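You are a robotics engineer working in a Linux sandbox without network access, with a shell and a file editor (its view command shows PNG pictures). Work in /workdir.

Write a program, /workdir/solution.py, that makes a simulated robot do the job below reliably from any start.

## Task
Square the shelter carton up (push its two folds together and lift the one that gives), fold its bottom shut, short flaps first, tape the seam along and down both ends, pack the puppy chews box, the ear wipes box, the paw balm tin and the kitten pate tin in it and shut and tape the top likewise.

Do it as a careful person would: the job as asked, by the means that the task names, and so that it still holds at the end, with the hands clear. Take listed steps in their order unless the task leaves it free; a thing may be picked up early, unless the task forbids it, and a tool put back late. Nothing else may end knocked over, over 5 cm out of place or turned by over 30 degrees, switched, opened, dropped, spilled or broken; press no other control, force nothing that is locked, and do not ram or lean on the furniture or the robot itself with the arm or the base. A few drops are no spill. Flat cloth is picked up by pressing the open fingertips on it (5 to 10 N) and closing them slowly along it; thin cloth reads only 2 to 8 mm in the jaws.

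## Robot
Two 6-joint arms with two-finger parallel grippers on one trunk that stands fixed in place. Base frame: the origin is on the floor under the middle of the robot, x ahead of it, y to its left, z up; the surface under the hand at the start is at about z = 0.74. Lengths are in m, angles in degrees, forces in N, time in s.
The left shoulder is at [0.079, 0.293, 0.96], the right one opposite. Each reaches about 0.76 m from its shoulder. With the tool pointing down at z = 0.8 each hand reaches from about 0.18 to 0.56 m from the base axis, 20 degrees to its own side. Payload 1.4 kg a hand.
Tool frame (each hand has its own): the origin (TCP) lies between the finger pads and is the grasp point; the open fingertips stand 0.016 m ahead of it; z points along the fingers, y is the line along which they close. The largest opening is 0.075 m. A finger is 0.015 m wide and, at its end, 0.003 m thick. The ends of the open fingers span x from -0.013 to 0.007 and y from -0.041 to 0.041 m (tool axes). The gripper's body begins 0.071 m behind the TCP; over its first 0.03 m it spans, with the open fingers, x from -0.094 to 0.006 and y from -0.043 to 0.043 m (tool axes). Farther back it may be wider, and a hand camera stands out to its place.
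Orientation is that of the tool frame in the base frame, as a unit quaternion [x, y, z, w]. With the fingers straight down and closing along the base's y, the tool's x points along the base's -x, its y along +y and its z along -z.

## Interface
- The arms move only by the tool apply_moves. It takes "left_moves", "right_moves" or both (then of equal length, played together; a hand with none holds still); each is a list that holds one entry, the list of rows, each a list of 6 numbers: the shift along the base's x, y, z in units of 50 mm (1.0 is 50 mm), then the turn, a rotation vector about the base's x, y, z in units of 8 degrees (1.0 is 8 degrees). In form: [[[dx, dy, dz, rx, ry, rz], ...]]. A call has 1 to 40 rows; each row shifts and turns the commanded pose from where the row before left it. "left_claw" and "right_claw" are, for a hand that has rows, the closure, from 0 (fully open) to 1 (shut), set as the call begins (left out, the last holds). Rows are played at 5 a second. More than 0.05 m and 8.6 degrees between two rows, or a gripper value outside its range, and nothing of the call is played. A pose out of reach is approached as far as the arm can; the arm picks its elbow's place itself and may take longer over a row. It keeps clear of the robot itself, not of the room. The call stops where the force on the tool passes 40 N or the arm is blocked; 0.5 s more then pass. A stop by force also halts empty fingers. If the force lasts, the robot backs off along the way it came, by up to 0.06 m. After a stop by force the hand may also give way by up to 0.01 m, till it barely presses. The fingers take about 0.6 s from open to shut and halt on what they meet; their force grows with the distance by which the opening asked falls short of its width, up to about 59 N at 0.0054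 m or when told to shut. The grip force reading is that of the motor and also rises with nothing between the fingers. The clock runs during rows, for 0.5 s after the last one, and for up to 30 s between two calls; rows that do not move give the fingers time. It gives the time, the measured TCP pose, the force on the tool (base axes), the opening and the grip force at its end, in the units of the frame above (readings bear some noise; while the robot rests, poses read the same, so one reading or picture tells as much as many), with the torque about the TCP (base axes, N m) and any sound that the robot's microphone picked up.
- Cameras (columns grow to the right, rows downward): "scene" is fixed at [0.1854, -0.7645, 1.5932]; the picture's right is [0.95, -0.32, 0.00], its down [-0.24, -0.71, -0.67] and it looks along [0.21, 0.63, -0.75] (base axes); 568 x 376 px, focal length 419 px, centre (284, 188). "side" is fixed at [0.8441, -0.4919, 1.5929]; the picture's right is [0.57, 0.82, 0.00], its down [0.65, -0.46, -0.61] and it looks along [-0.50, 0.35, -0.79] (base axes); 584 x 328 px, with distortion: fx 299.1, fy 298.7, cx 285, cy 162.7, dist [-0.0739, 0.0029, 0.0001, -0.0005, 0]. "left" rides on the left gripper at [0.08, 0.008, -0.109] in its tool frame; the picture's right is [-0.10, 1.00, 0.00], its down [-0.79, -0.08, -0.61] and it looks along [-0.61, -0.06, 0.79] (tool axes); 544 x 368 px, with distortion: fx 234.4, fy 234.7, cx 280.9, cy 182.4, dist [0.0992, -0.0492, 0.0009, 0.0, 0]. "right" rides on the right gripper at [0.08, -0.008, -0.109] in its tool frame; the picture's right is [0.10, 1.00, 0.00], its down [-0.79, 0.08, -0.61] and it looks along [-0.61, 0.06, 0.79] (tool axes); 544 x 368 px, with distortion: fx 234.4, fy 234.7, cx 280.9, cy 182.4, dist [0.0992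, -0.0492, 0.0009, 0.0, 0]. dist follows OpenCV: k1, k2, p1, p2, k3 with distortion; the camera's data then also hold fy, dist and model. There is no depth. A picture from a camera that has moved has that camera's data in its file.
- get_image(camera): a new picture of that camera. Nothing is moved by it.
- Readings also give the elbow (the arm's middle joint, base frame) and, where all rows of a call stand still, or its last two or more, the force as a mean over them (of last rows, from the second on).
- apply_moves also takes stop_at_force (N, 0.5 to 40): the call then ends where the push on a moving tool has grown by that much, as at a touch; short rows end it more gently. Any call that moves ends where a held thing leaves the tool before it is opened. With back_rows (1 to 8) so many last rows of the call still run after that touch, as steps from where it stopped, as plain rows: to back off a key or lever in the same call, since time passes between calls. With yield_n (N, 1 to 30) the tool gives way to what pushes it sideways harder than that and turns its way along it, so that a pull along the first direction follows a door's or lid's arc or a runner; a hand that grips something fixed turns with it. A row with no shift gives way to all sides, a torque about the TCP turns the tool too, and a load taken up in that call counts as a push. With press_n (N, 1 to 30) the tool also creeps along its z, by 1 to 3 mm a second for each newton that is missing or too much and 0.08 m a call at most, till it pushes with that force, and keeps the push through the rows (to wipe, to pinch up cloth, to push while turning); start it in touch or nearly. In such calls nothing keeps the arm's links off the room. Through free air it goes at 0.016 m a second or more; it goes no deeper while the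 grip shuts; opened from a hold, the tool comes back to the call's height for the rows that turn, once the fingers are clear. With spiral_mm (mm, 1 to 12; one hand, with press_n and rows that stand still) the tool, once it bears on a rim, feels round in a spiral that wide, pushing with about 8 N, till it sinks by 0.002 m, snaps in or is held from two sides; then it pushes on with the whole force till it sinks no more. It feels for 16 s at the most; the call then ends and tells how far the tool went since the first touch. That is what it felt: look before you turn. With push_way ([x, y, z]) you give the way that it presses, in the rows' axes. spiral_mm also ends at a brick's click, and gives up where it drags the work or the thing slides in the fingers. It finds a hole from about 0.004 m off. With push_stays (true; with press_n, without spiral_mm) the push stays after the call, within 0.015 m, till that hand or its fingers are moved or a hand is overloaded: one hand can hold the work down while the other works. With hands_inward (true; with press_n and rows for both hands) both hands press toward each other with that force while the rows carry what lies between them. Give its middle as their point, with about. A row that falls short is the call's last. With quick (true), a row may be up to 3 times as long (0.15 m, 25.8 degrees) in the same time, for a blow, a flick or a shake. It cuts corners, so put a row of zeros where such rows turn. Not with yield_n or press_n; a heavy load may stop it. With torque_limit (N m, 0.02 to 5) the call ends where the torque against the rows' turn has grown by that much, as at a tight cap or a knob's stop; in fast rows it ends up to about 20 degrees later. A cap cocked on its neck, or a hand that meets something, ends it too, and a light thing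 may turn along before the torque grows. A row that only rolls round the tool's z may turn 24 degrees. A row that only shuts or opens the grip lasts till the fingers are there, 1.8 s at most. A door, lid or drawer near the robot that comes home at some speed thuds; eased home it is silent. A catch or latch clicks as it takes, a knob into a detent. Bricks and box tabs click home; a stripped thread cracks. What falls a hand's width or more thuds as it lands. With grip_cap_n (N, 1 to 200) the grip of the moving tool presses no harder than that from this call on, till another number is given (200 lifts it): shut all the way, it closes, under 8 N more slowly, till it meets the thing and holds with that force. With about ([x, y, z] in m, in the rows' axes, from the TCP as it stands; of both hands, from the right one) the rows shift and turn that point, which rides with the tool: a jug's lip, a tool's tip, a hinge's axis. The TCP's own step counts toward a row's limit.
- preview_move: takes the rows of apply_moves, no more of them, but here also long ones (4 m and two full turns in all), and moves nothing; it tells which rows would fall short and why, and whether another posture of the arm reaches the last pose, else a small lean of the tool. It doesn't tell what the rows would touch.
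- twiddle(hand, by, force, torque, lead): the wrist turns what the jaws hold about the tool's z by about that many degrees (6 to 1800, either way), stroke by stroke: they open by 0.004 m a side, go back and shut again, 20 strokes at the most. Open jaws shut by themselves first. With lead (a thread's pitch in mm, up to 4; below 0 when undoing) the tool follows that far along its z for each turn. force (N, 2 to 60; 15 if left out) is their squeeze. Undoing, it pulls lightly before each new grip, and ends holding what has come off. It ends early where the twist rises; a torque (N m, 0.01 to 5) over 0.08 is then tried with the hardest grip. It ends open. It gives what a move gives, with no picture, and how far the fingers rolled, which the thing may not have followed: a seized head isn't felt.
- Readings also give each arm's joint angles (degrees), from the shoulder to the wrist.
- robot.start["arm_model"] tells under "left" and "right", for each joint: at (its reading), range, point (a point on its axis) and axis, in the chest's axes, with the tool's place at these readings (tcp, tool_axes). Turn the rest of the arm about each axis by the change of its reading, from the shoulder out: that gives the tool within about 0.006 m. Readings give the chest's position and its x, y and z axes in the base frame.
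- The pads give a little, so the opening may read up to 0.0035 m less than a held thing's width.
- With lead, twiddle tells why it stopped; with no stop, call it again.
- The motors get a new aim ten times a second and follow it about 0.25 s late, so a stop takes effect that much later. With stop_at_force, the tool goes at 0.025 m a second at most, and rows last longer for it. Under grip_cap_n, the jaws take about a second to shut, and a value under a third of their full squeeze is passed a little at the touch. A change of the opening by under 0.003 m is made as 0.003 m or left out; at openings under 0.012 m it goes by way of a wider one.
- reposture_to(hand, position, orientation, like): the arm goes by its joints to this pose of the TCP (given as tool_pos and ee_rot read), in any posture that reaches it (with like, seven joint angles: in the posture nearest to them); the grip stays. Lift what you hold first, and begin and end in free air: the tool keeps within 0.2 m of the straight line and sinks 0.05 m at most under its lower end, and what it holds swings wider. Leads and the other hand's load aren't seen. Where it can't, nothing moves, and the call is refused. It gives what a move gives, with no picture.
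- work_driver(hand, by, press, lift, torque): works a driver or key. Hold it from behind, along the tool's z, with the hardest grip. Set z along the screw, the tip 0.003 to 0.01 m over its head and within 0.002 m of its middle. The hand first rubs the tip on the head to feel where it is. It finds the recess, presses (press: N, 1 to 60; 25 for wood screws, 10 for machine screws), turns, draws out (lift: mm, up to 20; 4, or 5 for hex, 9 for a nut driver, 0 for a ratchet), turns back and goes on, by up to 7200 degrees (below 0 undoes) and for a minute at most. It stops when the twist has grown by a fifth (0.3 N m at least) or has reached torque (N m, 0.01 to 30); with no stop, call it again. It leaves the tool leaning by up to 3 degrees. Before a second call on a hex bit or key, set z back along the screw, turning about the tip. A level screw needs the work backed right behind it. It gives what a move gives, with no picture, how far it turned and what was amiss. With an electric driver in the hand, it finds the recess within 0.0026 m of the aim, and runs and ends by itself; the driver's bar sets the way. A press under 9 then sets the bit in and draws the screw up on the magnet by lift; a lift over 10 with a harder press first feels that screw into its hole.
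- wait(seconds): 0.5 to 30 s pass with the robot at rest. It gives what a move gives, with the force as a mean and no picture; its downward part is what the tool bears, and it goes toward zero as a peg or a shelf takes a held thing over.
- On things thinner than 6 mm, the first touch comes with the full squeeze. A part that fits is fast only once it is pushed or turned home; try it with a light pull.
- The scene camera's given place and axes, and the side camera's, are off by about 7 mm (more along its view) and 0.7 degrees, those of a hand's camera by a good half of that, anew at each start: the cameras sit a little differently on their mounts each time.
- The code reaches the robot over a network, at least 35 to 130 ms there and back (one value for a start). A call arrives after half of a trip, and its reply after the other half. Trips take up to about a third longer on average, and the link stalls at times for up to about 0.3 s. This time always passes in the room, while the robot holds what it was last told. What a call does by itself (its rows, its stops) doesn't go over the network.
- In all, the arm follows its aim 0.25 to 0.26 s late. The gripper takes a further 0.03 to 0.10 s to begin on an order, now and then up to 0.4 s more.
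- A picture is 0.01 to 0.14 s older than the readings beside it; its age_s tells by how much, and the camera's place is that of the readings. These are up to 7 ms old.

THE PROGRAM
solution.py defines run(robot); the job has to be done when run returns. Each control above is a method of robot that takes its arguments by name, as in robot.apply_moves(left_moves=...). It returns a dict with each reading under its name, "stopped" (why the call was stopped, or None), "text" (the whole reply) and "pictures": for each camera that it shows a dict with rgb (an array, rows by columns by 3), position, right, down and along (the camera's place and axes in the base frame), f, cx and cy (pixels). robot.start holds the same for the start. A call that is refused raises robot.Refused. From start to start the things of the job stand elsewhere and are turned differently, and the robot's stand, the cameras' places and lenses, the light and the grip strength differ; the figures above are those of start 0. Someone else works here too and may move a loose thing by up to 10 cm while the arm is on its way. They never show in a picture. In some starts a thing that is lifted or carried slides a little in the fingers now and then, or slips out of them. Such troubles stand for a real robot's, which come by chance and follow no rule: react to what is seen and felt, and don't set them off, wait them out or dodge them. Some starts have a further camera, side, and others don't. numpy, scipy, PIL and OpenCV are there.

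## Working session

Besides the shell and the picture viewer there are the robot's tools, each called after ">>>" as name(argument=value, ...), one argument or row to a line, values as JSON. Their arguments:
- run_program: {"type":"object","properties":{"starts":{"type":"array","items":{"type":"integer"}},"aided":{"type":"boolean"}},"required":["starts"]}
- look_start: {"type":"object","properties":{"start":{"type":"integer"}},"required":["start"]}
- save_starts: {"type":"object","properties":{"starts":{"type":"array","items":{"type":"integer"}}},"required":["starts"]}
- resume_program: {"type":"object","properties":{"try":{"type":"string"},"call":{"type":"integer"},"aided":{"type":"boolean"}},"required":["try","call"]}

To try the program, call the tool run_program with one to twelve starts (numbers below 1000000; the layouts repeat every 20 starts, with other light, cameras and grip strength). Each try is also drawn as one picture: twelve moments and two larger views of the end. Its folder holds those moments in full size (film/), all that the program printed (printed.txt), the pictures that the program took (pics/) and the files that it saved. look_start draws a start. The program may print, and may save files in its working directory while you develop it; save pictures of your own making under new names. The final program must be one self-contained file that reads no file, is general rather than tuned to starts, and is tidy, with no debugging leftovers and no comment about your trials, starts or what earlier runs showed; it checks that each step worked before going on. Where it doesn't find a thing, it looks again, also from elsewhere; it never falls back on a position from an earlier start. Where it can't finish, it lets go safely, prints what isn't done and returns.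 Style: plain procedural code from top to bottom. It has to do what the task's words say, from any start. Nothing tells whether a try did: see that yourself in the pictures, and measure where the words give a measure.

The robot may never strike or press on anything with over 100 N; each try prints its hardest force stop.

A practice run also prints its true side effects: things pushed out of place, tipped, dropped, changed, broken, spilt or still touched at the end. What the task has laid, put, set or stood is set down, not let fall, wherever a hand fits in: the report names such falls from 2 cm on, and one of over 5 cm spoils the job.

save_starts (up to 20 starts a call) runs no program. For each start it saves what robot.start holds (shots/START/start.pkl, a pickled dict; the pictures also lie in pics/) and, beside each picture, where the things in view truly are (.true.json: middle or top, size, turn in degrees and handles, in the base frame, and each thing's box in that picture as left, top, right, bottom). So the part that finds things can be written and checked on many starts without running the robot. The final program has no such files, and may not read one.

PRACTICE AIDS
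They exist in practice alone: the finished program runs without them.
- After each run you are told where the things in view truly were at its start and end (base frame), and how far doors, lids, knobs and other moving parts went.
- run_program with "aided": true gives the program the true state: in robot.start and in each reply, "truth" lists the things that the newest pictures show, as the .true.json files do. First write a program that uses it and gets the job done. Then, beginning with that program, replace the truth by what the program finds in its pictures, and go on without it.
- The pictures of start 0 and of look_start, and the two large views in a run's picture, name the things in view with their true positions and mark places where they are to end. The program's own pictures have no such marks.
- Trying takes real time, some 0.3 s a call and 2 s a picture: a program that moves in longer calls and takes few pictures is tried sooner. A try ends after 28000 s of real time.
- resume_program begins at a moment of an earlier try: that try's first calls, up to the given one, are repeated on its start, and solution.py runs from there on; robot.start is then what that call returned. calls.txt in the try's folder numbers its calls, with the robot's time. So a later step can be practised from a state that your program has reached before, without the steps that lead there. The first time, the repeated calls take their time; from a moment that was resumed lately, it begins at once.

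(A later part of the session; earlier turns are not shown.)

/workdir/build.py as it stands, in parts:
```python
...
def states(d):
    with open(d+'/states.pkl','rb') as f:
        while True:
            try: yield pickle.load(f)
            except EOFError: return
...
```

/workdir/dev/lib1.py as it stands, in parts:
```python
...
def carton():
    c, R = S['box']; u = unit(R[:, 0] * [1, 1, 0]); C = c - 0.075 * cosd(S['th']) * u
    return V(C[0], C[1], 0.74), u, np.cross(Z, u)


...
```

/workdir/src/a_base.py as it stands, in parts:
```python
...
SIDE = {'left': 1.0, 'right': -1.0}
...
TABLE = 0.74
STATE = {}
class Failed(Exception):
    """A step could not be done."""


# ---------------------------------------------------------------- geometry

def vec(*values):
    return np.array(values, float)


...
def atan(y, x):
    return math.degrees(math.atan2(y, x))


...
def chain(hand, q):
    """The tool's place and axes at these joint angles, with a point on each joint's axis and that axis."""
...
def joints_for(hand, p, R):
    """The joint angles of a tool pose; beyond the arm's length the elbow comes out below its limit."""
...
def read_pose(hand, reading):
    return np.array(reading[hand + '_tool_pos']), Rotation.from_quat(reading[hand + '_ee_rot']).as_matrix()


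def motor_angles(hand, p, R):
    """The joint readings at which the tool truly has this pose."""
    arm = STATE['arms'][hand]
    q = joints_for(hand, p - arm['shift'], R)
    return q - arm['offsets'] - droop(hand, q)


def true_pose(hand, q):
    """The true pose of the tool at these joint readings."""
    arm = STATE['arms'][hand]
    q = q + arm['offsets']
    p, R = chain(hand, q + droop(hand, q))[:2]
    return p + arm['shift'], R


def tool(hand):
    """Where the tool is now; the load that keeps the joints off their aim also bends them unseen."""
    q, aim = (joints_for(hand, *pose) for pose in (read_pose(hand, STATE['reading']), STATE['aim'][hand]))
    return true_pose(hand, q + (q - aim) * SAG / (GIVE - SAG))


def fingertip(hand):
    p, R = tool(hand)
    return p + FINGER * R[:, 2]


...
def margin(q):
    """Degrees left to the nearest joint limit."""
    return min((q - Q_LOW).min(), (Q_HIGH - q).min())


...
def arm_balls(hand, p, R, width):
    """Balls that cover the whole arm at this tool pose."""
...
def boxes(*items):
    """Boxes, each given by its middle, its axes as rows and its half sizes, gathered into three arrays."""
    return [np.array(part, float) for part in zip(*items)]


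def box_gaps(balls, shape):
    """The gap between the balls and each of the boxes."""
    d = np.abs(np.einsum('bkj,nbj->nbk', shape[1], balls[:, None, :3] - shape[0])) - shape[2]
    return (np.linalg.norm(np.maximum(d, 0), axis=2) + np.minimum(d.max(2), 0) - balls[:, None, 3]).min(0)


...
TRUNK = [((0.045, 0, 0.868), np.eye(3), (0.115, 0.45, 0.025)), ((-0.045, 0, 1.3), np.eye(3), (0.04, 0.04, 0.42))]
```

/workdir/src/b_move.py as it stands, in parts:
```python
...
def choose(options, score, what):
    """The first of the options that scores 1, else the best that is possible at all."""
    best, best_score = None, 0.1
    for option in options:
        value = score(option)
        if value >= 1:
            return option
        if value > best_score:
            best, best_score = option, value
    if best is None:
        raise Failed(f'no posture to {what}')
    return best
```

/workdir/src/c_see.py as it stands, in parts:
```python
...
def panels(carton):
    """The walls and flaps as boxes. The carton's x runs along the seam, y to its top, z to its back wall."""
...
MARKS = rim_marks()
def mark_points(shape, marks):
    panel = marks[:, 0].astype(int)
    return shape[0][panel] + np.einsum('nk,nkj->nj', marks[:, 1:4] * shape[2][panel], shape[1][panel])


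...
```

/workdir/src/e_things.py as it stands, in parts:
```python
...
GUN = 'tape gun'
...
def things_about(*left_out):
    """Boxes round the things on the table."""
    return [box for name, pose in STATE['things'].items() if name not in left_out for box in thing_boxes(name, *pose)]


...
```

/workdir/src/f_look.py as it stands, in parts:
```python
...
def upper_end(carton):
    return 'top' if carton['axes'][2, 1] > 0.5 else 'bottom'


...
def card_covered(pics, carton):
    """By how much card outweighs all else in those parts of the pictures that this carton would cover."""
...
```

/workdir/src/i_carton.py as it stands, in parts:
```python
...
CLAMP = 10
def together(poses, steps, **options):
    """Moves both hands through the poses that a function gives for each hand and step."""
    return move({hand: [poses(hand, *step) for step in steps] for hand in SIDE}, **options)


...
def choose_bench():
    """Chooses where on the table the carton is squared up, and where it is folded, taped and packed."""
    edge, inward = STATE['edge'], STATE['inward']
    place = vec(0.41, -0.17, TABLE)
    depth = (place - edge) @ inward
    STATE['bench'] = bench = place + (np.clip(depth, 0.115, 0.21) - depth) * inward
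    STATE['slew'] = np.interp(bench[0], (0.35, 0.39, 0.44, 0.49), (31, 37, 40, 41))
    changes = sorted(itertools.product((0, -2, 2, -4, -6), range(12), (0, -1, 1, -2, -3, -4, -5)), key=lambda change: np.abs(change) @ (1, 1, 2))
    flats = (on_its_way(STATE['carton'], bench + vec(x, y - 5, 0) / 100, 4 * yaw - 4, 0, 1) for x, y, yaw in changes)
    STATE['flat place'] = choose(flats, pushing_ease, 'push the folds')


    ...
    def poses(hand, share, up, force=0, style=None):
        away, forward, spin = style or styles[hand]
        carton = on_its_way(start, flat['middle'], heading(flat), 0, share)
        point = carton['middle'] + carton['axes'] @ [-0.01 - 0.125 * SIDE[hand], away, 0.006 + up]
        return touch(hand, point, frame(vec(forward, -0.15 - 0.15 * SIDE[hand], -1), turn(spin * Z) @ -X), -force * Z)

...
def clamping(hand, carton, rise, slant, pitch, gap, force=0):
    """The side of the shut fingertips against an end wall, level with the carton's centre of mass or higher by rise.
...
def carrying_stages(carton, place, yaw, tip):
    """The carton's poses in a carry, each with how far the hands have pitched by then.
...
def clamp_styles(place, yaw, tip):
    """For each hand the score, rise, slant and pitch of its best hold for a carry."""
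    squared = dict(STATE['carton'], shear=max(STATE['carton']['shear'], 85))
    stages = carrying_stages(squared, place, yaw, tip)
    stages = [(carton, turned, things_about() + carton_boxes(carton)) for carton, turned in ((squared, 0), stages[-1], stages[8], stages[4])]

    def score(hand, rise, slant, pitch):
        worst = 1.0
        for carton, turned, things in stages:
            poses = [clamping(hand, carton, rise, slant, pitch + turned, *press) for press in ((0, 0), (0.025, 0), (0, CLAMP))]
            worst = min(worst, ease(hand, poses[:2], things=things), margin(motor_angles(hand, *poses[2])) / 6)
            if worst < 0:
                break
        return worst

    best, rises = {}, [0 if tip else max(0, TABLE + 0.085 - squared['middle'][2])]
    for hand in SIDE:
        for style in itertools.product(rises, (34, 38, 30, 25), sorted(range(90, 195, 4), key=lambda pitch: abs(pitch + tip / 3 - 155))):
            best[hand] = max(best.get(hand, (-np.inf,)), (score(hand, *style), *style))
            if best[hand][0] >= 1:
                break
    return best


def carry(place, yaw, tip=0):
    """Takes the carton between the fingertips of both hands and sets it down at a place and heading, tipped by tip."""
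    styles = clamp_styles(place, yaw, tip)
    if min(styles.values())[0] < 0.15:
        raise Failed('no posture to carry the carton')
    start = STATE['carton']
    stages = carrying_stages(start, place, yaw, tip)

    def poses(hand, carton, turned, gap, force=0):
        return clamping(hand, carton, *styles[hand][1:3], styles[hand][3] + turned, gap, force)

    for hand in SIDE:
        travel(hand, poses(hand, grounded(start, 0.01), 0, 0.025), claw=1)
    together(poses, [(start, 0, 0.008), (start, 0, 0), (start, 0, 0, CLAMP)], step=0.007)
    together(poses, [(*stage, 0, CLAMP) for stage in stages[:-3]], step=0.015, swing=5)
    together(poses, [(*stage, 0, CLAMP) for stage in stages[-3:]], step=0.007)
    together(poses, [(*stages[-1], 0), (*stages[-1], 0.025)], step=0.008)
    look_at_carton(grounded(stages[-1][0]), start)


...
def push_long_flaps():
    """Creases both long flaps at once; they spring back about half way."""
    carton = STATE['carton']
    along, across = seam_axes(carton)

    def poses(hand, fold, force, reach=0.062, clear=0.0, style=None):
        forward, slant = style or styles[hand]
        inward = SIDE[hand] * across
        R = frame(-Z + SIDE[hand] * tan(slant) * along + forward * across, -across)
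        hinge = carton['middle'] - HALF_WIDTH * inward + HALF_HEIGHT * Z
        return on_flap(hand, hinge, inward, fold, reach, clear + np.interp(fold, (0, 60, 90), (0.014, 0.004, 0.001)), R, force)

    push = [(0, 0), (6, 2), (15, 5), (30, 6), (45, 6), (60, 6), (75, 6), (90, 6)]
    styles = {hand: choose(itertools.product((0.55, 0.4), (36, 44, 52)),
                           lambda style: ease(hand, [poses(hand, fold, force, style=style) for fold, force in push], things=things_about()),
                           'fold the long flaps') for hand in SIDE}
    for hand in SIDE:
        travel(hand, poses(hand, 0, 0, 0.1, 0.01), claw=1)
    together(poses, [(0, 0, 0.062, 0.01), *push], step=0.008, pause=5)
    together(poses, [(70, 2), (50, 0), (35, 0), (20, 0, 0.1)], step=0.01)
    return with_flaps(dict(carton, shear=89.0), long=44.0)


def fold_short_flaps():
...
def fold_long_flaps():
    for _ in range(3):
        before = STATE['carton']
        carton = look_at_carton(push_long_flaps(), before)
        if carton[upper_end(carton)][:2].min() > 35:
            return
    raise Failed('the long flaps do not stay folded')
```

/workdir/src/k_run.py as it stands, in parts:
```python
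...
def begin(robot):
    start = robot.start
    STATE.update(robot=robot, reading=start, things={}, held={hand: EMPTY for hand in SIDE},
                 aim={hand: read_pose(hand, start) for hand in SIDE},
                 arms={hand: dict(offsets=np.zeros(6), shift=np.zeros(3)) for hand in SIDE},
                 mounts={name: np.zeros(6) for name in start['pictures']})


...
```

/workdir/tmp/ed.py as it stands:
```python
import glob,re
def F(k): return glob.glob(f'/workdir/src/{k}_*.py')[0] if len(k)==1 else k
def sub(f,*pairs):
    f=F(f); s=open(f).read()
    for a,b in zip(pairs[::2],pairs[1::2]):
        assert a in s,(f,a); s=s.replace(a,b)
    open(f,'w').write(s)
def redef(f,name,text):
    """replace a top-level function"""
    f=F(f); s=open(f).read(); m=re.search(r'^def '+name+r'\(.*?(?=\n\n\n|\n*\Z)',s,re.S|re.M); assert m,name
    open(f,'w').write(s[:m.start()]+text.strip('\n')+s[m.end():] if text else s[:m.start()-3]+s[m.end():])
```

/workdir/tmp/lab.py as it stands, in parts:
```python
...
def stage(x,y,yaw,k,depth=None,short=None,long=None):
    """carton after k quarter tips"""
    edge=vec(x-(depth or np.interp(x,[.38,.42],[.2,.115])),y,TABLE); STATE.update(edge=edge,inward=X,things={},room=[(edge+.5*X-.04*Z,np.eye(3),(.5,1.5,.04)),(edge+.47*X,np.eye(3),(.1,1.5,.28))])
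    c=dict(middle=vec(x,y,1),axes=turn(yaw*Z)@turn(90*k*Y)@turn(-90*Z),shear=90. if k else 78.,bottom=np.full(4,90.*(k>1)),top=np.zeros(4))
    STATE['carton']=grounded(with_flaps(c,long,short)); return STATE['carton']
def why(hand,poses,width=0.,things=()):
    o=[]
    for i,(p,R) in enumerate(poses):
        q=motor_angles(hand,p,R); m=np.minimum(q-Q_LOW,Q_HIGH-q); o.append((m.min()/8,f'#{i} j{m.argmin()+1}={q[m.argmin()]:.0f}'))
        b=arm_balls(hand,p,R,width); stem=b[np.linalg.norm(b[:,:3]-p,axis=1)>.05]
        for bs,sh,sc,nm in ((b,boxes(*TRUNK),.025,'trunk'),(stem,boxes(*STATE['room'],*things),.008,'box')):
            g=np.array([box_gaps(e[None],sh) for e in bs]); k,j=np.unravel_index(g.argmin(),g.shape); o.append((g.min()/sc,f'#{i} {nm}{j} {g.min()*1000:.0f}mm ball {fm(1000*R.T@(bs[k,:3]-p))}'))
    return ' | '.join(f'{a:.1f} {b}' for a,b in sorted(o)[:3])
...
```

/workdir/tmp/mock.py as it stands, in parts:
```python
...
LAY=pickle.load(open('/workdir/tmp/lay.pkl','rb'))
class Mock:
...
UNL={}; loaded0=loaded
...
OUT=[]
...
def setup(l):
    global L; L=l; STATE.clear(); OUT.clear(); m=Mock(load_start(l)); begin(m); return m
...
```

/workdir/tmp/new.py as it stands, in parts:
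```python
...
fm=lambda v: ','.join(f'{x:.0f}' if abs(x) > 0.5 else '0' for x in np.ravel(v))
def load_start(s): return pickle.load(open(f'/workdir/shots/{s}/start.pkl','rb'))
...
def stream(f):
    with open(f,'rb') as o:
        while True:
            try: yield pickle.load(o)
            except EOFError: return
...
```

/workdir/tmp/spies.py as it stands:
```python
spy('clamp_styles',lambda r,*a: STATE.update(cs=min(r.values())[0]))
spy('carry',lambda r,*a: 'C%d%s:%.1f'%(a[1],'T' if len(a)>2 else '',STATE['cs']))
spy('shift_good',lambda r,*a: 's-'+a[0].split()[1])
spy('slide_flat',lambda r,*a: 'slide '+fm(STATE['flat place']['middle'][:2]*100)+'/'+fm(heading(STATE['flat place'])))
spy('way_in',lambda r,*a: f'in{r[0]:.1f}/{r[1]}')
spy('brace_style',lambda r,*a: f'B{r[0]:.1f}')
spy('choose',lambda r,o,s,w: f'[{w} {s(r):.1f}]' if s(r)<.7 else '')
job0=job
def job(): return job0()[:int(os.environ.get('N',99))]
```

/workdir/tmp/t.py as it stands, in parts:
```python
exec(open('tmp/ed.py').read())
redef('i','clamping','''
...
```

>>> resume_program(
  try="062_start4",
  call=120,
  aided=true,
)

```text
start 4: the program ran to its end; ended at 264 s after 4 calls; force stops 0; side effects: none; picture: runs/064_start4/film.png
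truly, at the start (base frame, m): shelter carton middle [0.431, -0.218, 0.742], turned -103.0 degrees; puppy chews box middle [0.358, -0.02, 0.757], turned -55.0 degrees; shelter carton inside top [0.388, -0.208, 0.818], turned -103.0 degrees; ear wipes box middle [0.491, 0.192, 0.753], turned 89.0 degrees; paw balm tin middle [0.407, 0.088, 0.755], turned -6.0 degrees; kitten pate tin middle [0.484, 0.015, 0.757], turned 65.0 degrees; keeper cap middle [0.429, 0.429, 0.749], turned -103.0 degrees; shelter carton left bottom flap middle [0.357, -0.165, 0.748], turned to 0.0 degrees (shut 90.0, open 0.0); shelter carton front bottom flap middle [0.345, -0.198, 0.742], turned to 0.0 degrees (shut 90.0, open 0.0); treat tube middle [0.391, 0.292, 0.781], turned -93.0 degrees; shelter carton left wall middle [0.44, -0.184, 0.748], turned to 2.0 degrees (shut 90.0, open 0.0); shelter carton back bottom flap middle [0.311, -0.344, 0.751], turned to 0.0 degrees (shut 90.0, open 0.0); shelter carton back wall middle [0.397, -0.364, 0.751], turned to 178.0 degrees (shut 90.0, open 0.0); shelter carton right bottom flap middle [0.306, -0.379, 0.744], turned to -0.0 degrees (shut 90.0, open 0.0); treat tube middle [0.5, 0.276, 0.781], turned -90.0 degrees; spinner base middle [0.576, 0.519, 0.756], turned -96.0 degrees
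truly, at the end (base frame, m): shelter carton middle [0.329, -0.17, 0.866], turned -82.0 degrees; puppy chews box middle [0.318, 0.146, 0.757], turned -145.0 degrees; shelter carton inside top [0.405, -0.16, 0.911], turned -82.0 degrees; ear wipes box middle [0.491, 0.192, 0.753], turned 89.0 degrees; paw balm tin middle [0.407, 0.088, 0.755], turned -6.0 degrees; kitten pate tin middle [0.358, 0.017, 0.757], turned 65.0 degrees; shelter carton right bottom flap middle [0.417, -0.236, 0.911], turned to 92.8 degrees (shut 90.0, open 0.0); shelter carton left bottom flap middle [0.394, -0.091, 0.912], turned to 92.4 degrees (shut 90.0, open 0.0); shelter carton right wall middle [0.42, -0.274, 0.866], turned to 87.4 degrees (shut 90.0, open 0.0); shelter carton left wall middle [0.391, -0.053, 0.866], turned to 87.4 degrees (shut 90.0, open 0.0); shelter carton front bottom flap middle [0.328, -0.171, 0.955], turned to -1.5 degrees (shut 90.0, open 0.0); shelter carton back bottom flap middle [0.483, -0.156, 0.955], turned to -1.5 degrees (shut 90.0, open 0.0); shelter carton back wall middle [0.482, -0.157, 0.866], turned to 92.6 degrees (shut 90.0, open 0.0); shelter carton right top flap middle [0.42, -0.274, 0.782], turned to 0.0 degrees (shut 90.0, open 0.0); shelter carton left top flap middle [0.391, -0.053, 0.782], turned to 0.0 degrees (shut 90.0, open 0.0); shelter carton back top flap middle [0.482, -0.157, 0.778], turned to 0.2 degrees (shut 90.0, open 0.0)
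truly, parts that move: shelter carton left bottom flap turns from 90 (shut) to 0 (open) degrees: 0 at the start, 0 to 155.3 on the way, 92.4 at the end; shelter carton front bottom flap turns from 90 (shut) to 0 (open) degrees: 0 at the start, -1.5 to 0.6 on the way, -1.5 at the end; shelter carton left wall turns from 90 (shut) to 0 (open) degrees: 2 at the start, 2 to 87.4 on the way, 87.4 at the end; shelter carton back bottom flap turns from 90 (shut) to 0 (open) degrees: 0 at the start, -1.5 to 0 on the way, -1.5 at the end; shelter carton back wall turns from 90 (shut) to 0 (open) degrees: 178 at the start, 92.6 to 178 on the way, 92.6 at the end; shelter carton right bottom flap turns from 90 (shut) to 0 (open) degrees: -0 at the start, -0 to 153.1 on the way, 92.8 at the end; shelter carton right wall turns from 90 (shut) to 0 (open) degrees: 85.7 at the start, 85.7 to 87.4 on the way, 87.4 at the end; shelter carton left top flap turns from 90 (shut) to 0 (open) degrees: 0 at the start, 0 to 0 on the way, 0 at the end
```

>>> resume_program(
  try="062_start33",
  call=290,
  aided=true,
)

```text
start 33: the program ran to its end; ended at 773 s after 25 calls; force stops 0; side effects: none; picture: runs/065_start33/film.png
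truly, at the start (base frame, m): puppy chews box middle [0.353, 0.031, 0.757], turned -100.0 degrees; shelter carton inside top [0.361, -0.139, 0.818], turned -86.0 degrees; ear wipes box middle [0.434, 0.219, 0.753], turned -98.0 degrees; paw balm tin middle [0.369, 0.136, 0.755], turned 14.0 degrees; kitten pate tin middle [0.464, 0.13, 0.757], turned -68.0 degrees; shelter carton left bottom flap middle [0.318, -0.107, 0.748], turned to 0.0 degrees (shut 90.0, open 0.0); keeper cap middle [0.291, 0.468, 0.749], turned -93.0 degrees; shelter carton front bottom flap middle [0.317, -0.142, 0.742], turned to 0.0 degrees (shut 90.0, open 0.0); spinner base middle [0.421, 0.582, 0.756], turned -86.0 degrees; shelter carton left wall middle [0.403, -0.101, 0.748], turned to 2.0 degrees (shut 90.0, open 0.0); treat tube middle [0.388, 0.329, 0.781], turned -80.0 degrees; treat tube middle [0.278, 0.326, 0.781], turned -83.0 degrees; shelter carton back bottom flap middle [0.327, -0.292, 0.751], turned to 0.0 degrees (shut 90.0, open 0.0); shelter carton left top flap middle [0.487, -0.095, 0.748], turned to 0.0 degrees (shut 90.0, open 0.0); shelter carton front top flap middle [0.494, -0.13, 0.742], turned to 0.0 degrees (shut 90.0, open 0.0); shelter carton back wall middle [0.415, -0.286, 0.751], turned to 178.0 degrees (shut 90.0, open 0.0)
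truly, at the end (base frame, m): shelter carton middle [0.489, -0.167, 0.792], turned -87.0 degrees; puppy chews box middle [0.452, -0.126, 0.764], turned -1.0 degrees; ear wipes box middle [0.465, -0.208, 0.76], turned -179.0 degrees; paw balm tin middle [0.386, -0.15, 0.761], turned 20.0 degrees; kitten pate tin middle [0.398, -0.205, 0.764], turned -104.0 degrees; shelter carton right top flap middle [0.416, -0.245, 0.839], turned to 89.9 degrees (shut 90.0, open 0.0); shelter carton left top flap middle [0.408, -0.097, 0.843], turned to 84.1 degrees (shut 90.0, open 0.0); shelter carton right wall middle [0.418, -0.283, 0.792], turned to 89.6 degrees (shut 90.0, open 0.0); shelter carton left wall middle [0.406, -0.059, 0.792], turned to 89.6 degrees (shut 90.0, open 0.0); shelter carton back top flap middle [0.336, -0.175, 0.881], turned to 1.3 degrees (shut 90.0, open 0.0); shelter carton front top flap middle [0.488, -0.167, 0.881], turned to 0.6 degrees (shut 90.0, open 0.0); shelter carton right bottom flap middle [0.416, -0.245, 0.745], turned to 89.7 degrees (shut 90.0, open 0.0); shelter carton left bottom flap middle [0.408, -0.098, 0.745], turned to 89.7 degrees (shut 90.0, open 0.0); shelter carton back wall middle [0.335, -0.175, 0.792], turned to 90.3 degrees (shut 90.0, open 0.0); shelter carton back bottom flap middle [0.373, -0.174, 0.742], turned to 90.0 degrees (shut 90.0, open 0.0); wiring chart middle [0.692, -0.065, 0.873], turned 94.0 degrees
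truly, parts that move: shelter carton left bottom flap turns from 90 (shut) to 0 (open) degrees: 0 at the start, 0 to 154.8 on the way, 89.7 at the end; shelter carton front bottom flap turns from 90 (shut) to 0 (open) degrees: 0 at the start, 0 to 90.3 on the way, 90 at the end; shelter carton left wall turns from 90 (shut) to 0 (open) degrees: 2 at the start, 2 to 135 on the way, 89.6 at the end; shelter carton back bottom flap turns from 90 (shut) to 0 (open) degrees: 0 at the start, 0 to 90.3 on the way, 90 at the end; shelter carton left top flap turns from 90 (shut) to 0 (open) degrees: 0 at the start, 0 to 138.8 on the way, 84.1 at the end; shelter carton front top flap turns from 90 (shut) to 0 (open) degrees: 0 at the start, -0.6 to 0.7 on the way, 0.6 at the end; shelter carton back wall turns from 90 (shut) to 0 (open) degrees: 178 at the start, 45 to 178 on the way, 90.3 at the end; shelter carton back top flap turns from 90 (shut) to 0 (open) degrees: 0 at the start, 0 to 2.3 on the way, 1.3 at the end
```

```bash
cd /workdir; for d in $(ls -d runs/06[34]*); do cat $d/sum.txt; done
```

```text
variant 0.012 52 0.5
FAIL @121 Failed('the right hand cannot reach its next pose') move:272<travel:331<EXTRA:1926
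(160, 2) C 406,-164,866 y8 p-90 r-0 s87 b-2,-2,92,93 t3,0,0,0
END @124 t264
```

```bash
cd /workdir; cat runs/065*/sum.txt; grep -h "push_short" runs/065*/log.txt | sed 's/C.* t/t/' | head -4;  grep -h "push_long" runs/062_start{0,3}/log.txt | sed 's/C.* t/t/' | sed -n '3p;7,8p'
```

```text
(148, 10) C 412,-171,792 y3 p90 r0 s90 b90,90,90,90 t1,1,84,88
(148, 10) C 412,-171,792 y3 p90 r0 s90 b90,90,90,90 t1,1,84,90
(148, 20) C 412,-171,792 y3 p90 r0 s90 b90,90,90,90 t1,1,84,90
(148, 30) C 412,-171,792 y3 p90 r0 s90 b90,90,90,90 t1,1,84,90
END @315 t773
293 push_short_flaps |l 399,-99,803 F1,-3,5 |r 409,-251,800 F1,1,2 | t1,1,138,146
294 push_short_flaps |l 399,-99,803 F0,-4,5 |r 409,-251,800 F1,1,2 | t1,1,139,146
295 push_short_flaps |l 402,-73,894 F1,0,0 |r 417,-270,896 F-1,0,-1 | t1,1,84,88
298 push_short_flaps |l 396,-100,802 F0,-2,5 |r 407,-253,799 F-1,2,2 | t1,1,139,147
339 push_long_flaps |l 387,-172,844 F-4,5,12 |r 433,-168,848 F1,-1,10 | t90,90,90,90
420 push_long_flaps |l 333,-179,908 F-2,2,6 |r 491,-190,916 F1,-2,5 | t4,12,79,79
##    !420 push_long_flaps stopped: stopped in row 24 (left hand): the force on the tool passed i stops so far: 2, the hardest at 46 N stopped in row 24 (left hand): the force on the tool passed its limit 
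```

```bash
cd /workdir; cut -c1-220 runs/062_start6/sum.txt | tail -12; cat tmp/lab.py tmp/all.sh; cat tmp/mock.py | head -70
```

```text
[0@0]   37 calibrated 0.75 look 0.00 err -1,-3,0
[1@43][2@53][3@53][4@53][5@89]   !104 carry right hand out of reach, approached as far as the arm can: row 7 (row 
   !105 carry right hand out of reach, approached as far as the arm can: row 1 (row 
FAIL @122 Failed('no posture to carry the carton') carry:1490<tip_over:1514
__name__='lab'; exec(open('/workdir/tmp/mock.py').read())
setup(13)
def stage(x,y,yaw,k,depth=None,short=None,long=None):
    """carton after k quarter tips"""
    edge=vec(x-(depth or np.interp(x,[.38,.42],[.2,.115])),y,TABLE); STATE.update(edge=edge,inward=X,things={},room=[(edge+.5*X-.04*Z,np.eye(3),(.5,1.5,.04)),(edge+.47*X,np.eye(3),(.1,1.5,.28))])
    c=dict(middle=vec(x,y,1),axes=turn(yaw*Z)@turn(90*k*Y)@turn(-90*Z),shear=90. if k else 78.,bottom=np.full(4,90.*(k>1)),top=np.zeros(4))
    STATE['carton']=grounded(with_flaps(c,long,short)); return STATE['carton']
def why(hand,poses,width=0.,things=()):
    o=[]
    for i,(p,R) in enumerate(poses):
        q=motor_angles(hand,p,R); m=np.minimum(q-Q_LOW,Q_HIGH-q); o.append((m.min()/8,f'#{i} j{m.argmin()+1}={q[m.argmin()]:.0f}'))
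        b=arm_balls(hand,p,R,width); stem=b[np.linalg.norm(b[:,:3]-p,axis=1)>.05]
        for bs,sh,sc,nm in ((b,boxes(*TRUNK),.025,'trunk'),(stem,boxes(*STATE['room'],*things),.008,'box')):
            g=np.array([box_gaps(e[None],sh) for e in bs]); k,j=np.unravel_index(g.argmin(),g.shape); o.append((g.min()/sc,f'#{i} {nm}{j} {g.min()*1000:.0f}mm ball {fm(1000*R.T@(bs[k,:3]-p))}'))
    return ' | '.join(f'{a:.1f} {b}' for a,b in sorted(o)[:3])
def until(l,k,fail=False):
    """mock state before step k (cached); with fail, run step k until it fails and return the frames"""
    f=f'/tmp/st_{l}_{k}.pkl'; m=setup(l)
    if os.path.exists(f) and not os.environ.get('FRESH'):
        st,m.c,m.r=pickle.load(open(f,'rb')); STATE.update(st)
    else:
        for name,g in job()[:k]: g()
        pickle.dump(({a:b for a,b in STATE.items() if a!='robot'},m.c,m.r),open(f,'wb'))
    if fail:
        try: job()[k][1]()
        except Failed as e: print('failed:',e); return {fr.f_code.co_name:fr.f_locals for fr,_ in traceback.walk_tb(e.__traceback__)}
export OMP_NUM_THREADS=1 OPENBLAS_NUM_THREADS=1; cd /workdir; python3 tmp/mock.py ${1:-0 1 2 3 4 5 6 7 8 9} > tmp/o0 2>&1 & python3 tmp/mock.py ${2:-10 11 12 13 14 15 16 17 18 19} > tmp/o1 2>&1; wait; cat tmp/o0 tmp/o1
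"""kinematic run of the whole job without perception: python3 tmp/mock.py layouts..."""
exec(open('/workdir/tmp/new.py').read())
import traceback
LAY=pickle.load(open('/workdir/tmp/lay.pkl','rb'))
class Mock:
    class Refused(Exception): pass
    def __init__(s,start): s.start=start; s.r={k:v for k,v in start.items() if k!='pictures'}; s.r['stopped']=None; s.c={h:read_pose(h,start) for h in SIDE}; s.n=0
    def apply_moves(s,**k):
        for h in SIDE:
            if h+'_moves' in k:
                p,R=s.c[h]; rows=k[h+'_moves'][0]; assert 1<=len(rows)<=40
                for row in rows:
                    assert np.linalg.norm(row[:3])<=1.0001 and np.linalg.norm(row[3:])<=1.07,row
                    p=p+np.array(row[:3])*.05; R=turn(np.array(row[3:])*8)@R
                s.c[h]=p,R; s.r[h+'_tool_pos']=list(p); s.r[h+'_ee_rot']=list(Rotation.from_matrix(R).as_quat())
                e=UNL.get(tuple(true_pose(h,joints_for(h,p,R))[0].round(2)))
                if e: p,R=chain(h,motor_angles(h,*e))[:2]; s.r[h+'_tool_pos']=list(p); s.r[h+'_ee_rot']=list(Rotation.from_matrix(R).as_quat())
                if h+'_claw' in k:
                    w=(1-k[h+'_claw'])*.075
                    for n,(c,A) in STATE['things'].items():
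                        if np.linalg.norm((c+A@HANDLE if n==GUN else c)-p)<.025: w=max(w,.022 if n==GUN else 2*GOODS[n][1][0])
                    s.r[h+'_gripper_width']=w
        s.n+=1; s.r['clock']+=.7+.2*len(rows); return dict(s.r)
UNL={}; loaded0=loaded
def loaded(h,p,R,F):
    o=loaded0(h,p,R,F); UNL[tuple(o[0].round(2))]=(p,R); return o
def photograph(*n): STATE['np']=STATE.get('np',0)+len(n); return []
def table_beside(*a): return .13
def spot(*a,**k): return 1.0
def in_carton(*a): return True
def visible(*a): return np.zeros(1)
def bare_spots(*a): return 0
look_from0=look_from
def look_from(*a,**k): look_from0(*a,**k); return [0]
def fit_carton(pics,g): fit_carton.k=getattr(fit_carton,'k',0)+1; return g,1-fit_carton.k*1e-5
def TUBES(l):
    c={tuple(t['centre']) for f in glob.glob(f'/workdir/shots/{l}/pics/*.true.json') for t in json.load(open(f))['things'] if t['name']=='treat tube'}
    if not c: return []
    c=vec(*min(c)); i=LAY[l]['into']; return [c+k*.11*i-.012*(k>1)*np.cross(Z,i) for k in range(3)]
def survey():
    e=LAY[L]; STATE['carton']=dict(middle=e['c'],axes=turn(e['yaw']*Z),shear=2.,bottom=np.zeros(4),top=np.zeros(4)); i=e['into']; A=np.array([i,np.cross(Z,i),Z])
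    edge=vec(*e['c'][:2],TABLE); edge=edge+(e['edge']-edge@i)*i; STATE.update(edge=edge,inward=i,room=[(edge+.5*i-.04*Z,A,(.5,1.5,.04)),(edge+.47*i,A,(.1,1.5,.28))])
    for n,t in e['items'].items(): STATE['things'][n]=vec(*t['centre']),turn(t['yaw']*Z)
    R=turn(e['gy']*Z); STATE['things'][GUN]=vec(*e['hub'],TABLE+GUN_HEIGHT)-R@ROLL,R
    STATE['room']+=[(vec(*c[:2],TABLE),np.eye(3),(.026,.033,.085)) for c in TUBES(L)]
    for h in SIDE: grip(h,1); rest(h)
OUT=[]
def spy(name,show):
    f=globals()[name]
    def g(*a,**k):
        r=f(*a,**k); t=show(r,*a)
        if t: OUT.append(t)
        return r
    globals()[name]=g
if os.path.exists('/workdir/tmp/spies.py'): exec(open('/workdir/tmp/spies.py').read())
def setup(l):
    global L; L=l; STATE.clear(); OUT.clear(); m=Mock(load_start(l)); begin(m); return m
if __name__=='__main__':
  for l in map(int,sys.argv[1:]):
    m=setup(l); t0=time.time()
    for k,(name,f) in enumerate(job()):
        try: f()
        except Failed as e: OUT.append(f'FAIL {k} {name}: {e} @'+'<'.join(f'{x.name}:{x.lineno}' for x in traceback.extract_tb(e.__traceback__)[-1:0:-1] if x.name!='g')); break
    print(l,f"{m.r['clock']:.0f}s {m.n}c {STATE.get('np')}p cpu{time.time()-t0:.0f}",*OUT,flush=True)
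```

```bash
cd /workdir; cat > tmp/e1.py <<'E'
exec(open('tmp/ed.py').read())
redef('b','ease','''def freedom(hand, pose, width=0.0):
    """How freely the arm can be aimed at a pose: by its joint limits, and by the distance that it keeps from its trunk."""
    q = motor_angles(hand, *pose)
    if margin(q) < 0:
        return margin(q) / 8
    return min(margin(q) / 8, (box_gaps(arm_balls(hand, *chain(hand, q)[:2], width), boxes(*TRUNK)).min() - 0.014) / 0.012)


def ease(hand, poses, width=0.0, things=()):
    """How well a hand can take all these poses: 1 or more with room to spare, below 0 not at all."""
    others, worst = boxes(*TRUNK, *STATE['room'], *things), np.inf
    for p, R in poses:
        worst = min(worst, freedom(hand, (p, R), width))
        if worst < 0:
            break
        balls = arm_balls(hand, p, R, width)
        worst = min(worst, box_gaps(balls[np.linalg.norm(balls[:, :3] - p, axis=1) > 0.05], others).min() / 0.008)
    return worst
''')
sub('i',"margin(motor_angles(hand, *poses[2])) / 6)","1.3 * freedom(hand, poses[2]))",
"((squared, 0), stages[-1], stages[8], stages[4])]","((squared, 0), stages[-1], *stages[8:0:-2])]",
"""    together(poses, [(*stage, 0, CLAMP) for stage in stages[:-3]], step=0.015, swing=5)
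""","""    if not together(poses, [(*stage, 0, CLAMP) for stage in stages[:-3]], step=0.015, swing=5):
        reached = np.argmin([np.linalg.norm(np.c_[tool('right')] - np.c_[poses('right', *stage, 0)]) for stage in stages])
        stages = stages[reached::-1] + [(start, 0)] * 3
        together(poses, [(*stage, 0, CLAMP) for stage in stages[:-3]], step=0.015, swing=5)
""",
"""    together(poses, [(0, 0, 0.062, 0.01), *push], step=0.008, pause=5)
    together(poses, [(70, 2), (50, 0), (35, 0), (20, 0, 0.1)], step=0.01)
""","""    if together(poses, [(0, 0, 0.062, 0.01), *push[:5]], step=0.008) and (fingertip('right') - fingertip('left')) @ across < 0.125:
        together(poses, push[5:], step=0.008, pause=5)
        together(poses, [(70, 2), (50, 0)], step=0.01)
    together(poses, [(35, 0), (15, 0), (10, 0, 0.1)], step=0.01)
""",
'''        if carton[upper_end(carton)][:2].min() > 35:
            return
''','''        if carton[upper_end(carton)][:2].min() > 35:
            return
        if carton[upper_end(carton)][:2].max() < 15:
            fold_short_flaps()
''','''"""Creases both long flaps at once; they spring back about half way."""''','''"""Creases both long flaps at once, unless they catch on the short ones; they spring back about half way."""''')
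sub('tmp/mock.py',"def bare_spots","def card_covered(p,c): return 0\ndef bare_spots","global L; L=l; STATE.clear(); OUT.clear(); m=Mock(load_start(l)); begin(m); return m",
"""global L; L=l%20; STATE.clear(); OUT.clear(); m=Mock(load_start(L)); begin(m)
    if l>=20:
        d=np.random.default_rng(l)
        for h in SIDE:
            q=joints_for(h,*read_pose(h,m.r)); STATE['arms'][h]['offsets']=np.clip(d.normal(0,1,6),-1.8,1.8)*[.4,.4,.4,2.3,2.3,2.3]; STATE['arms'][h]['shift']=chain(h,q)[0]-true_pose(h,q)[0]
    return m""")
E
python3 tmp/e1.py; cat tmp/spies.py; cat > tmp/t1.py <<'E'
exec(open('tmp/lab.py').read())
for k in (0,1,2):
  for y in (-.17,-.10):
    o=f'k{k} y{y}: '
    for x in (.34,.36,.38,.41,.44,.47,.50):
        stage(x,y,-3,k,depth=.18); s=clamp_styles(vec(x,y,TABLE),-3,90); o+=f" {x}: {s['left'][0]:.1f}/{s['right'][0]:.1f}"
    print(o)
for l in range(20):
    e=LAY[l]; i=e['into']; print(l,f"{(e['edge']+.17*i[1])/i[0]:.2f}/{atan(i[1],i[0]):.0f}",end='; ')
E
time python3 tmp/t1.py
```

```text
spy('clamp_styles',lambda r,*a: STATE.update(cs=min(r.values())[0]))
spy('carry',lambda r,*a: 'C%d%s:%.1f'%(a[1],'T' if len(a)>2 else '',STATE['cs']))
spy('shift_good',lambda r,*a: 's-'+a[0].split()[1])
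spy('slide_flat',lambda r,*a: 'slide '+fm(STATE['flat place']['middle'][:2]*100)+'/'+fm(heading(STATE['flat place'])))
spy('way_in',lambda r,*a: f'in{r[0]:.1f}/{r[1]}')
spy('brace_style',lambda r,*a: f'B{r[0]:.1f}')
spy('choose',lambda r,o,s,w: f'[{w} {s(r):.1f}]' if s(r)<.7 else '')
job0=job
def job(): return job0()[:int(os.environ.get('N',99))]
k0 y-0.17:  0.34: 0.9/-0.0 0.36: 1.0/0.8 0.38: 1.0/1.0 0.41: 1.0/1.0 0.44: 1.0/1.0 0.47: 1.0/1.0 0.5: 0.9/1.0
k0 y-0.1:  0.34: 0.9/-0.0 0.36: 1.0/1.0 0.38: 1.0/1.0 0.41: 1.0/1.0 0.44: 1.0/1.0 0.47: 1.0/1.0 0.5: 1.0/1.0
k1 y-0.17:  0.34: 1.0/-0.0 0.36: 1.0/1.0 0.38: 1.0/1.0 0.41: 1.0/1.0 0.44: 1.0/1.0 0.47: 1.0/1.0 0.5: 1.0/1.0
k1 y-0.1:  0.34: 1.0/0.1 0.36: 1.0/1.0 0.38: 1.0/1.0 0.41: 1.0/1.0 0.44: 1.0/1.0 0.47: 1.0/1.0 0.5: 1.0/1.0
k2 y-0.17:  0.34: 0.7/-0.0 0.36: 1.0/0.6 0.38: 1.0/1.0 0.41: 1.0/1.0 0.44: 1.0/1.0 0.47: 1.0/1.0 0.5: 1.0/1.0
k2 y-0.1:  0.34: 0.6/-0.0 0.36: 1.0/0.8 0.38: 1.0/1.0 0.41: 1.0/1.0 0.44: 1.0/1.0 0.47: 1.0/1.0 0.5: 1.0/1.0
0 0.18/-3; 1 0.17/-37; 2 0.17/-2; 3 0.22/-2; 4 0.25/-6; 5 0.20/-5; 6 0.14/-2; 7 0.38/-3; 8 0.14/1; 9 0.32/5; 10 0.23/-1; 11 0.27/-2; 12 0.33/-4; 13 0.23/4; 14 0.28/6; 15 0.22/0; 16 0.28/5; 17 0.29/5; 18 0.26/-2; 19 0.18/1; 
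real	0m10.339s
user	0m10.387s
sys	0m0.076s
```

```bash
cd /workdir; cat > tmp/e1.py <<'E'
exec(open('tmp/ed.py').read())
redef('i','tip_over','''def tipping_ease(place, yaw):
    """How well the carton can be tipped over to this place and heading, clear of what stands round it."""
    rims = np.vstack([mark_points(panels(carton), MARKS[::4]) for carton, _ in carrying_stages(STATE['carton'], place, yaw, 90)[2:]])
    clear = box_gaps(np.column_stack([rims, np.zeros(len(rims))]), boxes(STATE['room'][1], *things_about())).min()
    return min(clear / 0.008, min(clamp_styles(place, yaw, 90).values())[0]) if clear > 0 else -1


def tip_over():
    """Tips the carton a quarter turn away from the robot."""
    before, bench = STATE['carton']['axes'][2], STATE['bench']
    goals = [(bench + vec(x, y, 0), yaw) for y in (0, 0.03) for x in (0, 0.02, 0.045) for yaw in (0, 7, -8, -16)]
    for _ in range(5):
        try:
            carry(*choose(goals, lambda goal: tipping_ease(*goal), 'tip the carton'), 90)
        except NoPosture:
            carry(bench + 0.02 * abs(before[1]) * X, -3)
        if STATE['carton']['axes'][2] @ before < 0.5:
            return
    raise Failed('the carton could not be turned')
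''')
sub('i',"raise Failed('no posture to carry the carton')","raise NoPosture('no posture to carry the carton')","< 0.15:\n        raise NoP","< 0.1:\n        raise NoP",
"np.clip(depth, 0.115, 0.21)","np.clip(depth, 0.115, 0.215 - 0.1 * abs(inward[1]))")
sub('b',"raise Failed(f'no posture to {what}')","raise NoPosture(f'no posture to {what}')")
sub('a','''    """A step could not be done."""
''','''    """A step could not be done."""


class NoPosture(Failed):
    """The arms cannot do a step where the things now are."""
''')
E
python3 tmp/e1.py; time sh tmp/all.sh "21 26 27 28 41 46 47" "48 22 29 32 38 39 20"
```

```text
21 462s 164c 47p cpu30 s-wipes s-balm s-pate s-wipes s-balm s-wipes s-balm s-wipes s-balm s-wipes s-balm s-wipes s-balm slide 38,-9/-16 C-3:1.0 [tip the carton 0.7] C-16T:0.7 FAIL 8 turn the seam toward the gun: no posture to carry the carton @carry:208<stand_at:255<<lambda>:17
26 355s 125c 37p cpu107 s-chews s-pate s-chews s-pate s-chews s-pate s-chews s-pate s-chews s-pate s-chews s-pate slide 35,-12/0 C-3:1.0 C-3:1.0 C-3:1.0 C-3:1.0 C-3:1.0 FAIL 5 stand the carton bottom up: the carton could not be turned @tip_over:245
27 288s 102c 26p cpu11 s-chews s-pate s-pate s-pate s-pate s-pate s-pate slide 49,-15/0 [tip the carton 0.4] C0T:0.9 FAIL 6 fold the short bottom flaps: no posture to fold the short flaps @choose:116<push_short_flaps:289<fold_short_flaps:327
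28 233s 95c 27p cpu102 s-chews s-balm s-pate s-chews s-chews s-chews s-chews s-chews slide 34,-16/0 C-3:1.0 C-3:1.0 C-3:1.0 C-3:1.0 C-3:1.0 FAIL 5 stand the carton bottom up: the carton could not be turned @tip_over:245
41 48s 28c 4p cpu0 FAIL 1 lay the tape gun ready: the tape gun could not be taken @take_gun:41<park_gun:65
46 115s 48c 11p cpu26 s-chews s-pate s-chews s-chews s-chews s-chews s-chews slide 35,-12/0 [tip the carton 0.1] FAIL 5 stand the carton bottom up: the left hand cannot reach its next pose @move:15<together:10<carry:217<tip_over:240
47 168s 62c 17p cpu9 s-chews slide 45,-17/-4 C0T:1.0 [fold the short flaps 0.3] FAIL 7 fold the long bottom flaps: the right hand cannot reach its next pose @move:15<travel:74<push_long_flaps:316<fold_long_flaps:336
48 397s 134c 38p cpu99 s-chews s-balm s-pate s-chews s-pate s-chews s-pate s-chews s-pate s-chews s-pate s-chews s-pate slide 34,-16/0 C-3:1.0 C-3:1.0 C-3:1.0 C-3:1.0 C-3:1.0 FAIL 5 stand the carton bottom up: the carton could not be turned @tip_over:245
22 854s 266c 68p cpu32 s-chews s-chews s-chews s-chews s-chews s-chews slide 38,-22/0 C0T:1.0 C36:1.0 B1.1 C-3:1.0 C0T:1.0 C0T:1.0 in0.8/24 s-chews in0.8/24 s-chews in0.8/24 s-chews in0.8/24 s-chews in0.8/24 s-chews in0.8/24 s-chews in0.8/24 s-chews in0.8/24 s-chews in0.8/24 s-chews in0.8/24 s-chews FAIL 12 pack the puppy chews box: the puppy chews box could not be packed @pack:165
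29 812s 284c 70p cpu30 slide 44,-17/-4 C0T:1.0 [fold the short flaps 0.7] C39:1.0 B1.1 C0T:1.0 C0T:1.0 in0.8/24 s-chews in0.8/24 in0.6/-18 s-wipes in0.6/-18 in0.6/-12 s-balm in0.6/-12 in0.7/-18 s-pate in0.7/-18 C39:1.0 B1.1
32 873s 270c 71p cpu50 s-chews slide 44,-20/-4 C0T:1.0 [fold the short flaps 0.7] C40:1.0 B1.1 C0T:1.0 C0T:1.0 in0.8/24 in0.6/-18 s-wipes in0.6/-18 in0.6/-12 s-balm in0.6/-12 in0.7/-18 s-pate in0.7/-18 s-pate in0.7/-18 s-pate in0.7/-18 s-pate in0.7/-18 s-pate in0.7/-18 s-pate in0.7/-18 s-pate in0.7/-18 s-pate in0.7/-18 s-pate in0.7/-18 s-pate FAIL 15 pack the kitten pate tin: the kitten pate tin could not be packed @pack:165
38 403s 139c 34p cpu22 s-balm slide 41,-22/-4 C0T:1.0 C38:1.0 B1.1 C7T:0.8 C0T:1.0 in0.8/24 s-chews FAIL 12 pack the puppy chews box: no way to move the puppy chews box @pack:150
39 950s 317c 85p cpu74 s-chews s-pate s-chews s-chews s-chews s-chews s-chews slide 39,-21/0 [tip the carton 0.3] C7T:0.3 C37:1.0 B1.1 C-3:1.0 C0T:1.0 [tip the carton 0.6] C0T:0.6 in0.8/24 in0.6/-18 s-wipes in0.6/-18 in0.6/-12 in0.7/-18 in0.7/-18 in0.7/-18 in0.7/-18 in0.7/-18 in0.7/-18 in0.7/-18 in0.7/-18 in0.7/-18 in0.7/-18 FAIL 15 pack the kitten pate tin: the kitten pate tin could not be packed @pack:165
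20 819s 286c 72p cpu48 s-pate slide 39,-18/-4 C-8T:0.8 C37:1.0 B1.1 C-3:1.0 C0T:1.0 C0T:1.0 in0.8/24 s-chews in0.8/24 in0.6/-18 s-wipes in0.6/-18 in0.6/-12 in0.7/-18 C37:1.0 B1.1
real	5m56.453s
user	10m31.068s
sys	0m0.382s
```

```bash
cd /workdir; cat > tmp/t1.py <<'E'
exec(open('tmp/new.py').read())
A=[]
for d in sorted(glob.glob('runs/062_*')):
    st=[e for e in stream(d+'/states.pkl') if e[1]==1][0][2]; A.append(st['arms'])
    print(d[-3:],*[np.round(st['arms'][h]['offsets'],1) for h in SIDE],*[fm(st['arms'][h]['shift']*1000) for h in SIDE])
pickle.dump(A,open('tmp/arms.pkl','wb'))
E
python3 tmp/t1.py
```

```text
rt0 [-0.1  0.6 -0.1 -2.3 -1.5  1.9] [ 0.   0.3  0.1 -0.4  1.7  2.2] -7,7,1 -3,3,4
rt2 [-0.1  0.9  0.2 -0.4 -0.1 -2.1] [-0.3  0.5  0.3 -0.7 -1.  -3.1] 0,-2,1 -2,0,6
rt3 [-0.3  0.4 -0.3 -3.9 -0.4  2. ] [-0.1  0.3 -0.4 -1.9 -0.8  1.3] -14,-3,2 -8,-9,4
t33 [-0.2  0.4  0.4 -2.4 -0.4 -4.5] [-0.1  0.3  0.1 -1.4  0.1 -2.2] -7,-5,3 -4,-2,4
rt4 [ 0.3  0.9  0.2 -1.8  1.9  1.6] [-0.2  0.4  0.  -1.4 -1.1  1.8] -4,-4,4 -5,-5,7
rt5 [-0.3  0.8 -0.2  0.  -1.2  2.2] [ 0.4  0.4  0.1  1.   1.4 -0.5] -1,4,1 4,1,2
rt6 [ 0.2  0.8 -0.1 -2.6  2.3  0.1] [-0.1 -0.1  0.1 -3.7 -0.3 -3.2] -11,-3,5 -14,-3,4Traceback (most recent call last):
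  File "/workdir/tmp/t1.py", line 4, in <module>
    st=[e for e in stream(d+'/states.pkl') if e[1]==1][0][2]; A.append(st['arms'])
       ~~~~~~~~~~~~~~~~~~~~~~~~~~~~~~~~~~~~~~~~~~~~~~~^^^
IndexError: list index out of range
```

```bash
cd /workdir; cat > tmp/e1.py <<'E'
exec(open('tmp/ed.py').read())
sub('tmp/mock.py',"*[.4,.4,.4,2.3,2.3,2.3];","*[.25,.3,.25,1.5,1.5,2.6]+[0,.5,0,-1.5,0,0];","if n==GUN else c)-p)<.025","if n==GUN else c)-true_pose(h,joints_for(h,p,R))[0])<.025",
"UNL.get(tuple(true_pose(h,joints_for(h,p,R))[0].round(2)))","next((v for a,v in UNL[::-1][:80] if np.linalg.norm(a-true_pose(h,joints_for(h,p,R))[0])<.0004),None)","UNL={}","UNL=[]","UNL[tuple(o[0].round(2))]=(p,R)","UNL.append((o[0],(p,R))); del UNL[:-80]")
sub('tmp/mock.py',"e=next((v for a,v in UNL[::-1][:80] if np.linalg.norm(a-true_pose(h,joints_for(h,p,R))[0])<.0004),None)","tp=true_pose(h,joints_for(h,p,R))[0]; e=next((v for a,v in UNL[::-1] if np.linalg.norm(a-tp)<.0004),None)")
sub('tmp/lab.py',"((b,boxes(*TRUNK),.025,'trunk')","((arm_balls(hand,*chain(hand,q)[:2],width)+[0,0,0,.014],boxes(*TRUNK),.012,'trunk')")
E
python3 tmp/e1.py; cat > tmp/t1.py <<'E'
exec(open('tmp/lab.py').read())
for l in (26,28):
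  setup(l)
  for k in (0,1,2):
    for x0,x1,y in ((.355,.355,-.17),(.355,.40,-.17),(.355,.40,-.12),(.385,.355,-.17)):
        if (k==1)!=(x0>.36) and x0!=x1: continue
        c=stage(x0,y,-3,k,depth=x0-.14); s=clamp_styles(vec(x1,y,TABLE),0,90); st=carrying_stages(c,vec(x1,y,TABLE),0,90)
        o=f'{l} k{k} {x0} {x1} {y}'
        for h in SIDE:
            o+=f' || {h[0]} {s[h][0]:.1f} {s[h][2:]}'
            if s[h][0]<.5: o+=why(h,[clamping(h,a,*s[h][1:3],s[h][3]+t,*pr) for pr in ((0,0),(0,CLAMP)) for a,t in st[:10]]).split('|')[0]
        print(o)
E
python3 tmp/t1.py
```

```text
26 k0 0.355 0.355 -0.17 || l 1.0 (38, 118) || r -0.0 (38, 118)0.0 #12 trunk0 1mm ball 84,-6,-116 
26 k0 0.355 0.4 -0.17 || l -0.0 (38, 110)1.0 #0 trunk0 12mm ball -45,15,-246  || r -0.0 (25, 154)-7.5 #9 box1 -60mm ball -112,-8,-166 
26 k0 0.355 0.4 -0.12 || l -0.0 (25, 182)-9.1 #15 box1 -73mm ball -104,-32,-166  || r -0.0 (25, 154)-7.8 #8 box1 -62mm ball -112,-2,-166 
26 k1 0.355 0.355 -0.17 || l 1.0 (34, 118) || r 0.7 (38, 114)
26 k1 0.385 0.355 -0.17 || l 1.0 (34, 118) || r 1.0 (34, 114)
26 k2 0.355 0.355 -0.17 || l 1.0 (38, 118) || r -0.0 (38, 114)-0.4 #13 trunk0 -5mm ball 84,-6,-116 
26 k2 0.355 0.4 -0.17 || l -0.0 (25, 110)0.6 #11 trunk0 7mm ball 83,-1,-123  || r -0.0 (34, 110)-0.0 #10 j3=175 
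26 k2 0.355 0.4 -0.12 || l -0.1 (25, 186)-9.9 #14 box1 -80mm ball -104,-33,-166  || r -0.0 (30, 134)-6.2 #8 box1 -50mm ball -112,-5,-166 
28 k0 0.355 0.355 -0.17 || l 1.0 (34, 118) || r -0.0 (38, 118)0.0 #12 trunk0 0mm ball 81,1,-114 
28 k0 0.355 0.4 -0.17 || l 0.2 (25, 110)1.5 #0 trunk0 18mm ball -55,38,-229  || r -0.0 (25, 154)-7.5 #8 box1 -60mm ball -112,-8,-166 
28 k0 0.355 0.4 -0.12 || l -0.0 (38, 110)0.9 #10 j4=-81  || r -0.0 (25, 118)0.1 #0 j3=174 
28 k1 0.355 0.355 -0.17 || l 1.0 (34, 118) || r 0.9 (38, 114)
28 k1 0.385 0.355 -0.17 || l 1.0 (34, 118) || r 1.0 (34, 114)
28 k2 0.355 0.355 -0.17 || l 1.0 (34, 118) || r -0.1 (30, 142)-1.9 #8 box1 -15mm ball -111,-13,-166 
28 k2 0.355 0.4 -0.17 || l -0.0 (38, 110)1.2 #0 trunk0 15mm ball -48,18,-237  || r -0.1 (30, 142)-7.6 #8 box1 -61mm ball -111,-12,-166 
28 k2 0.355 0.4 -0.12 || l -0.1 (25, 186)-9.9 #14 box1 -79mm ball -103,-33,-166  || r -0.0 (34, 134)-5.8 #8 box1 -47mm ball -112,-7,-166 
```

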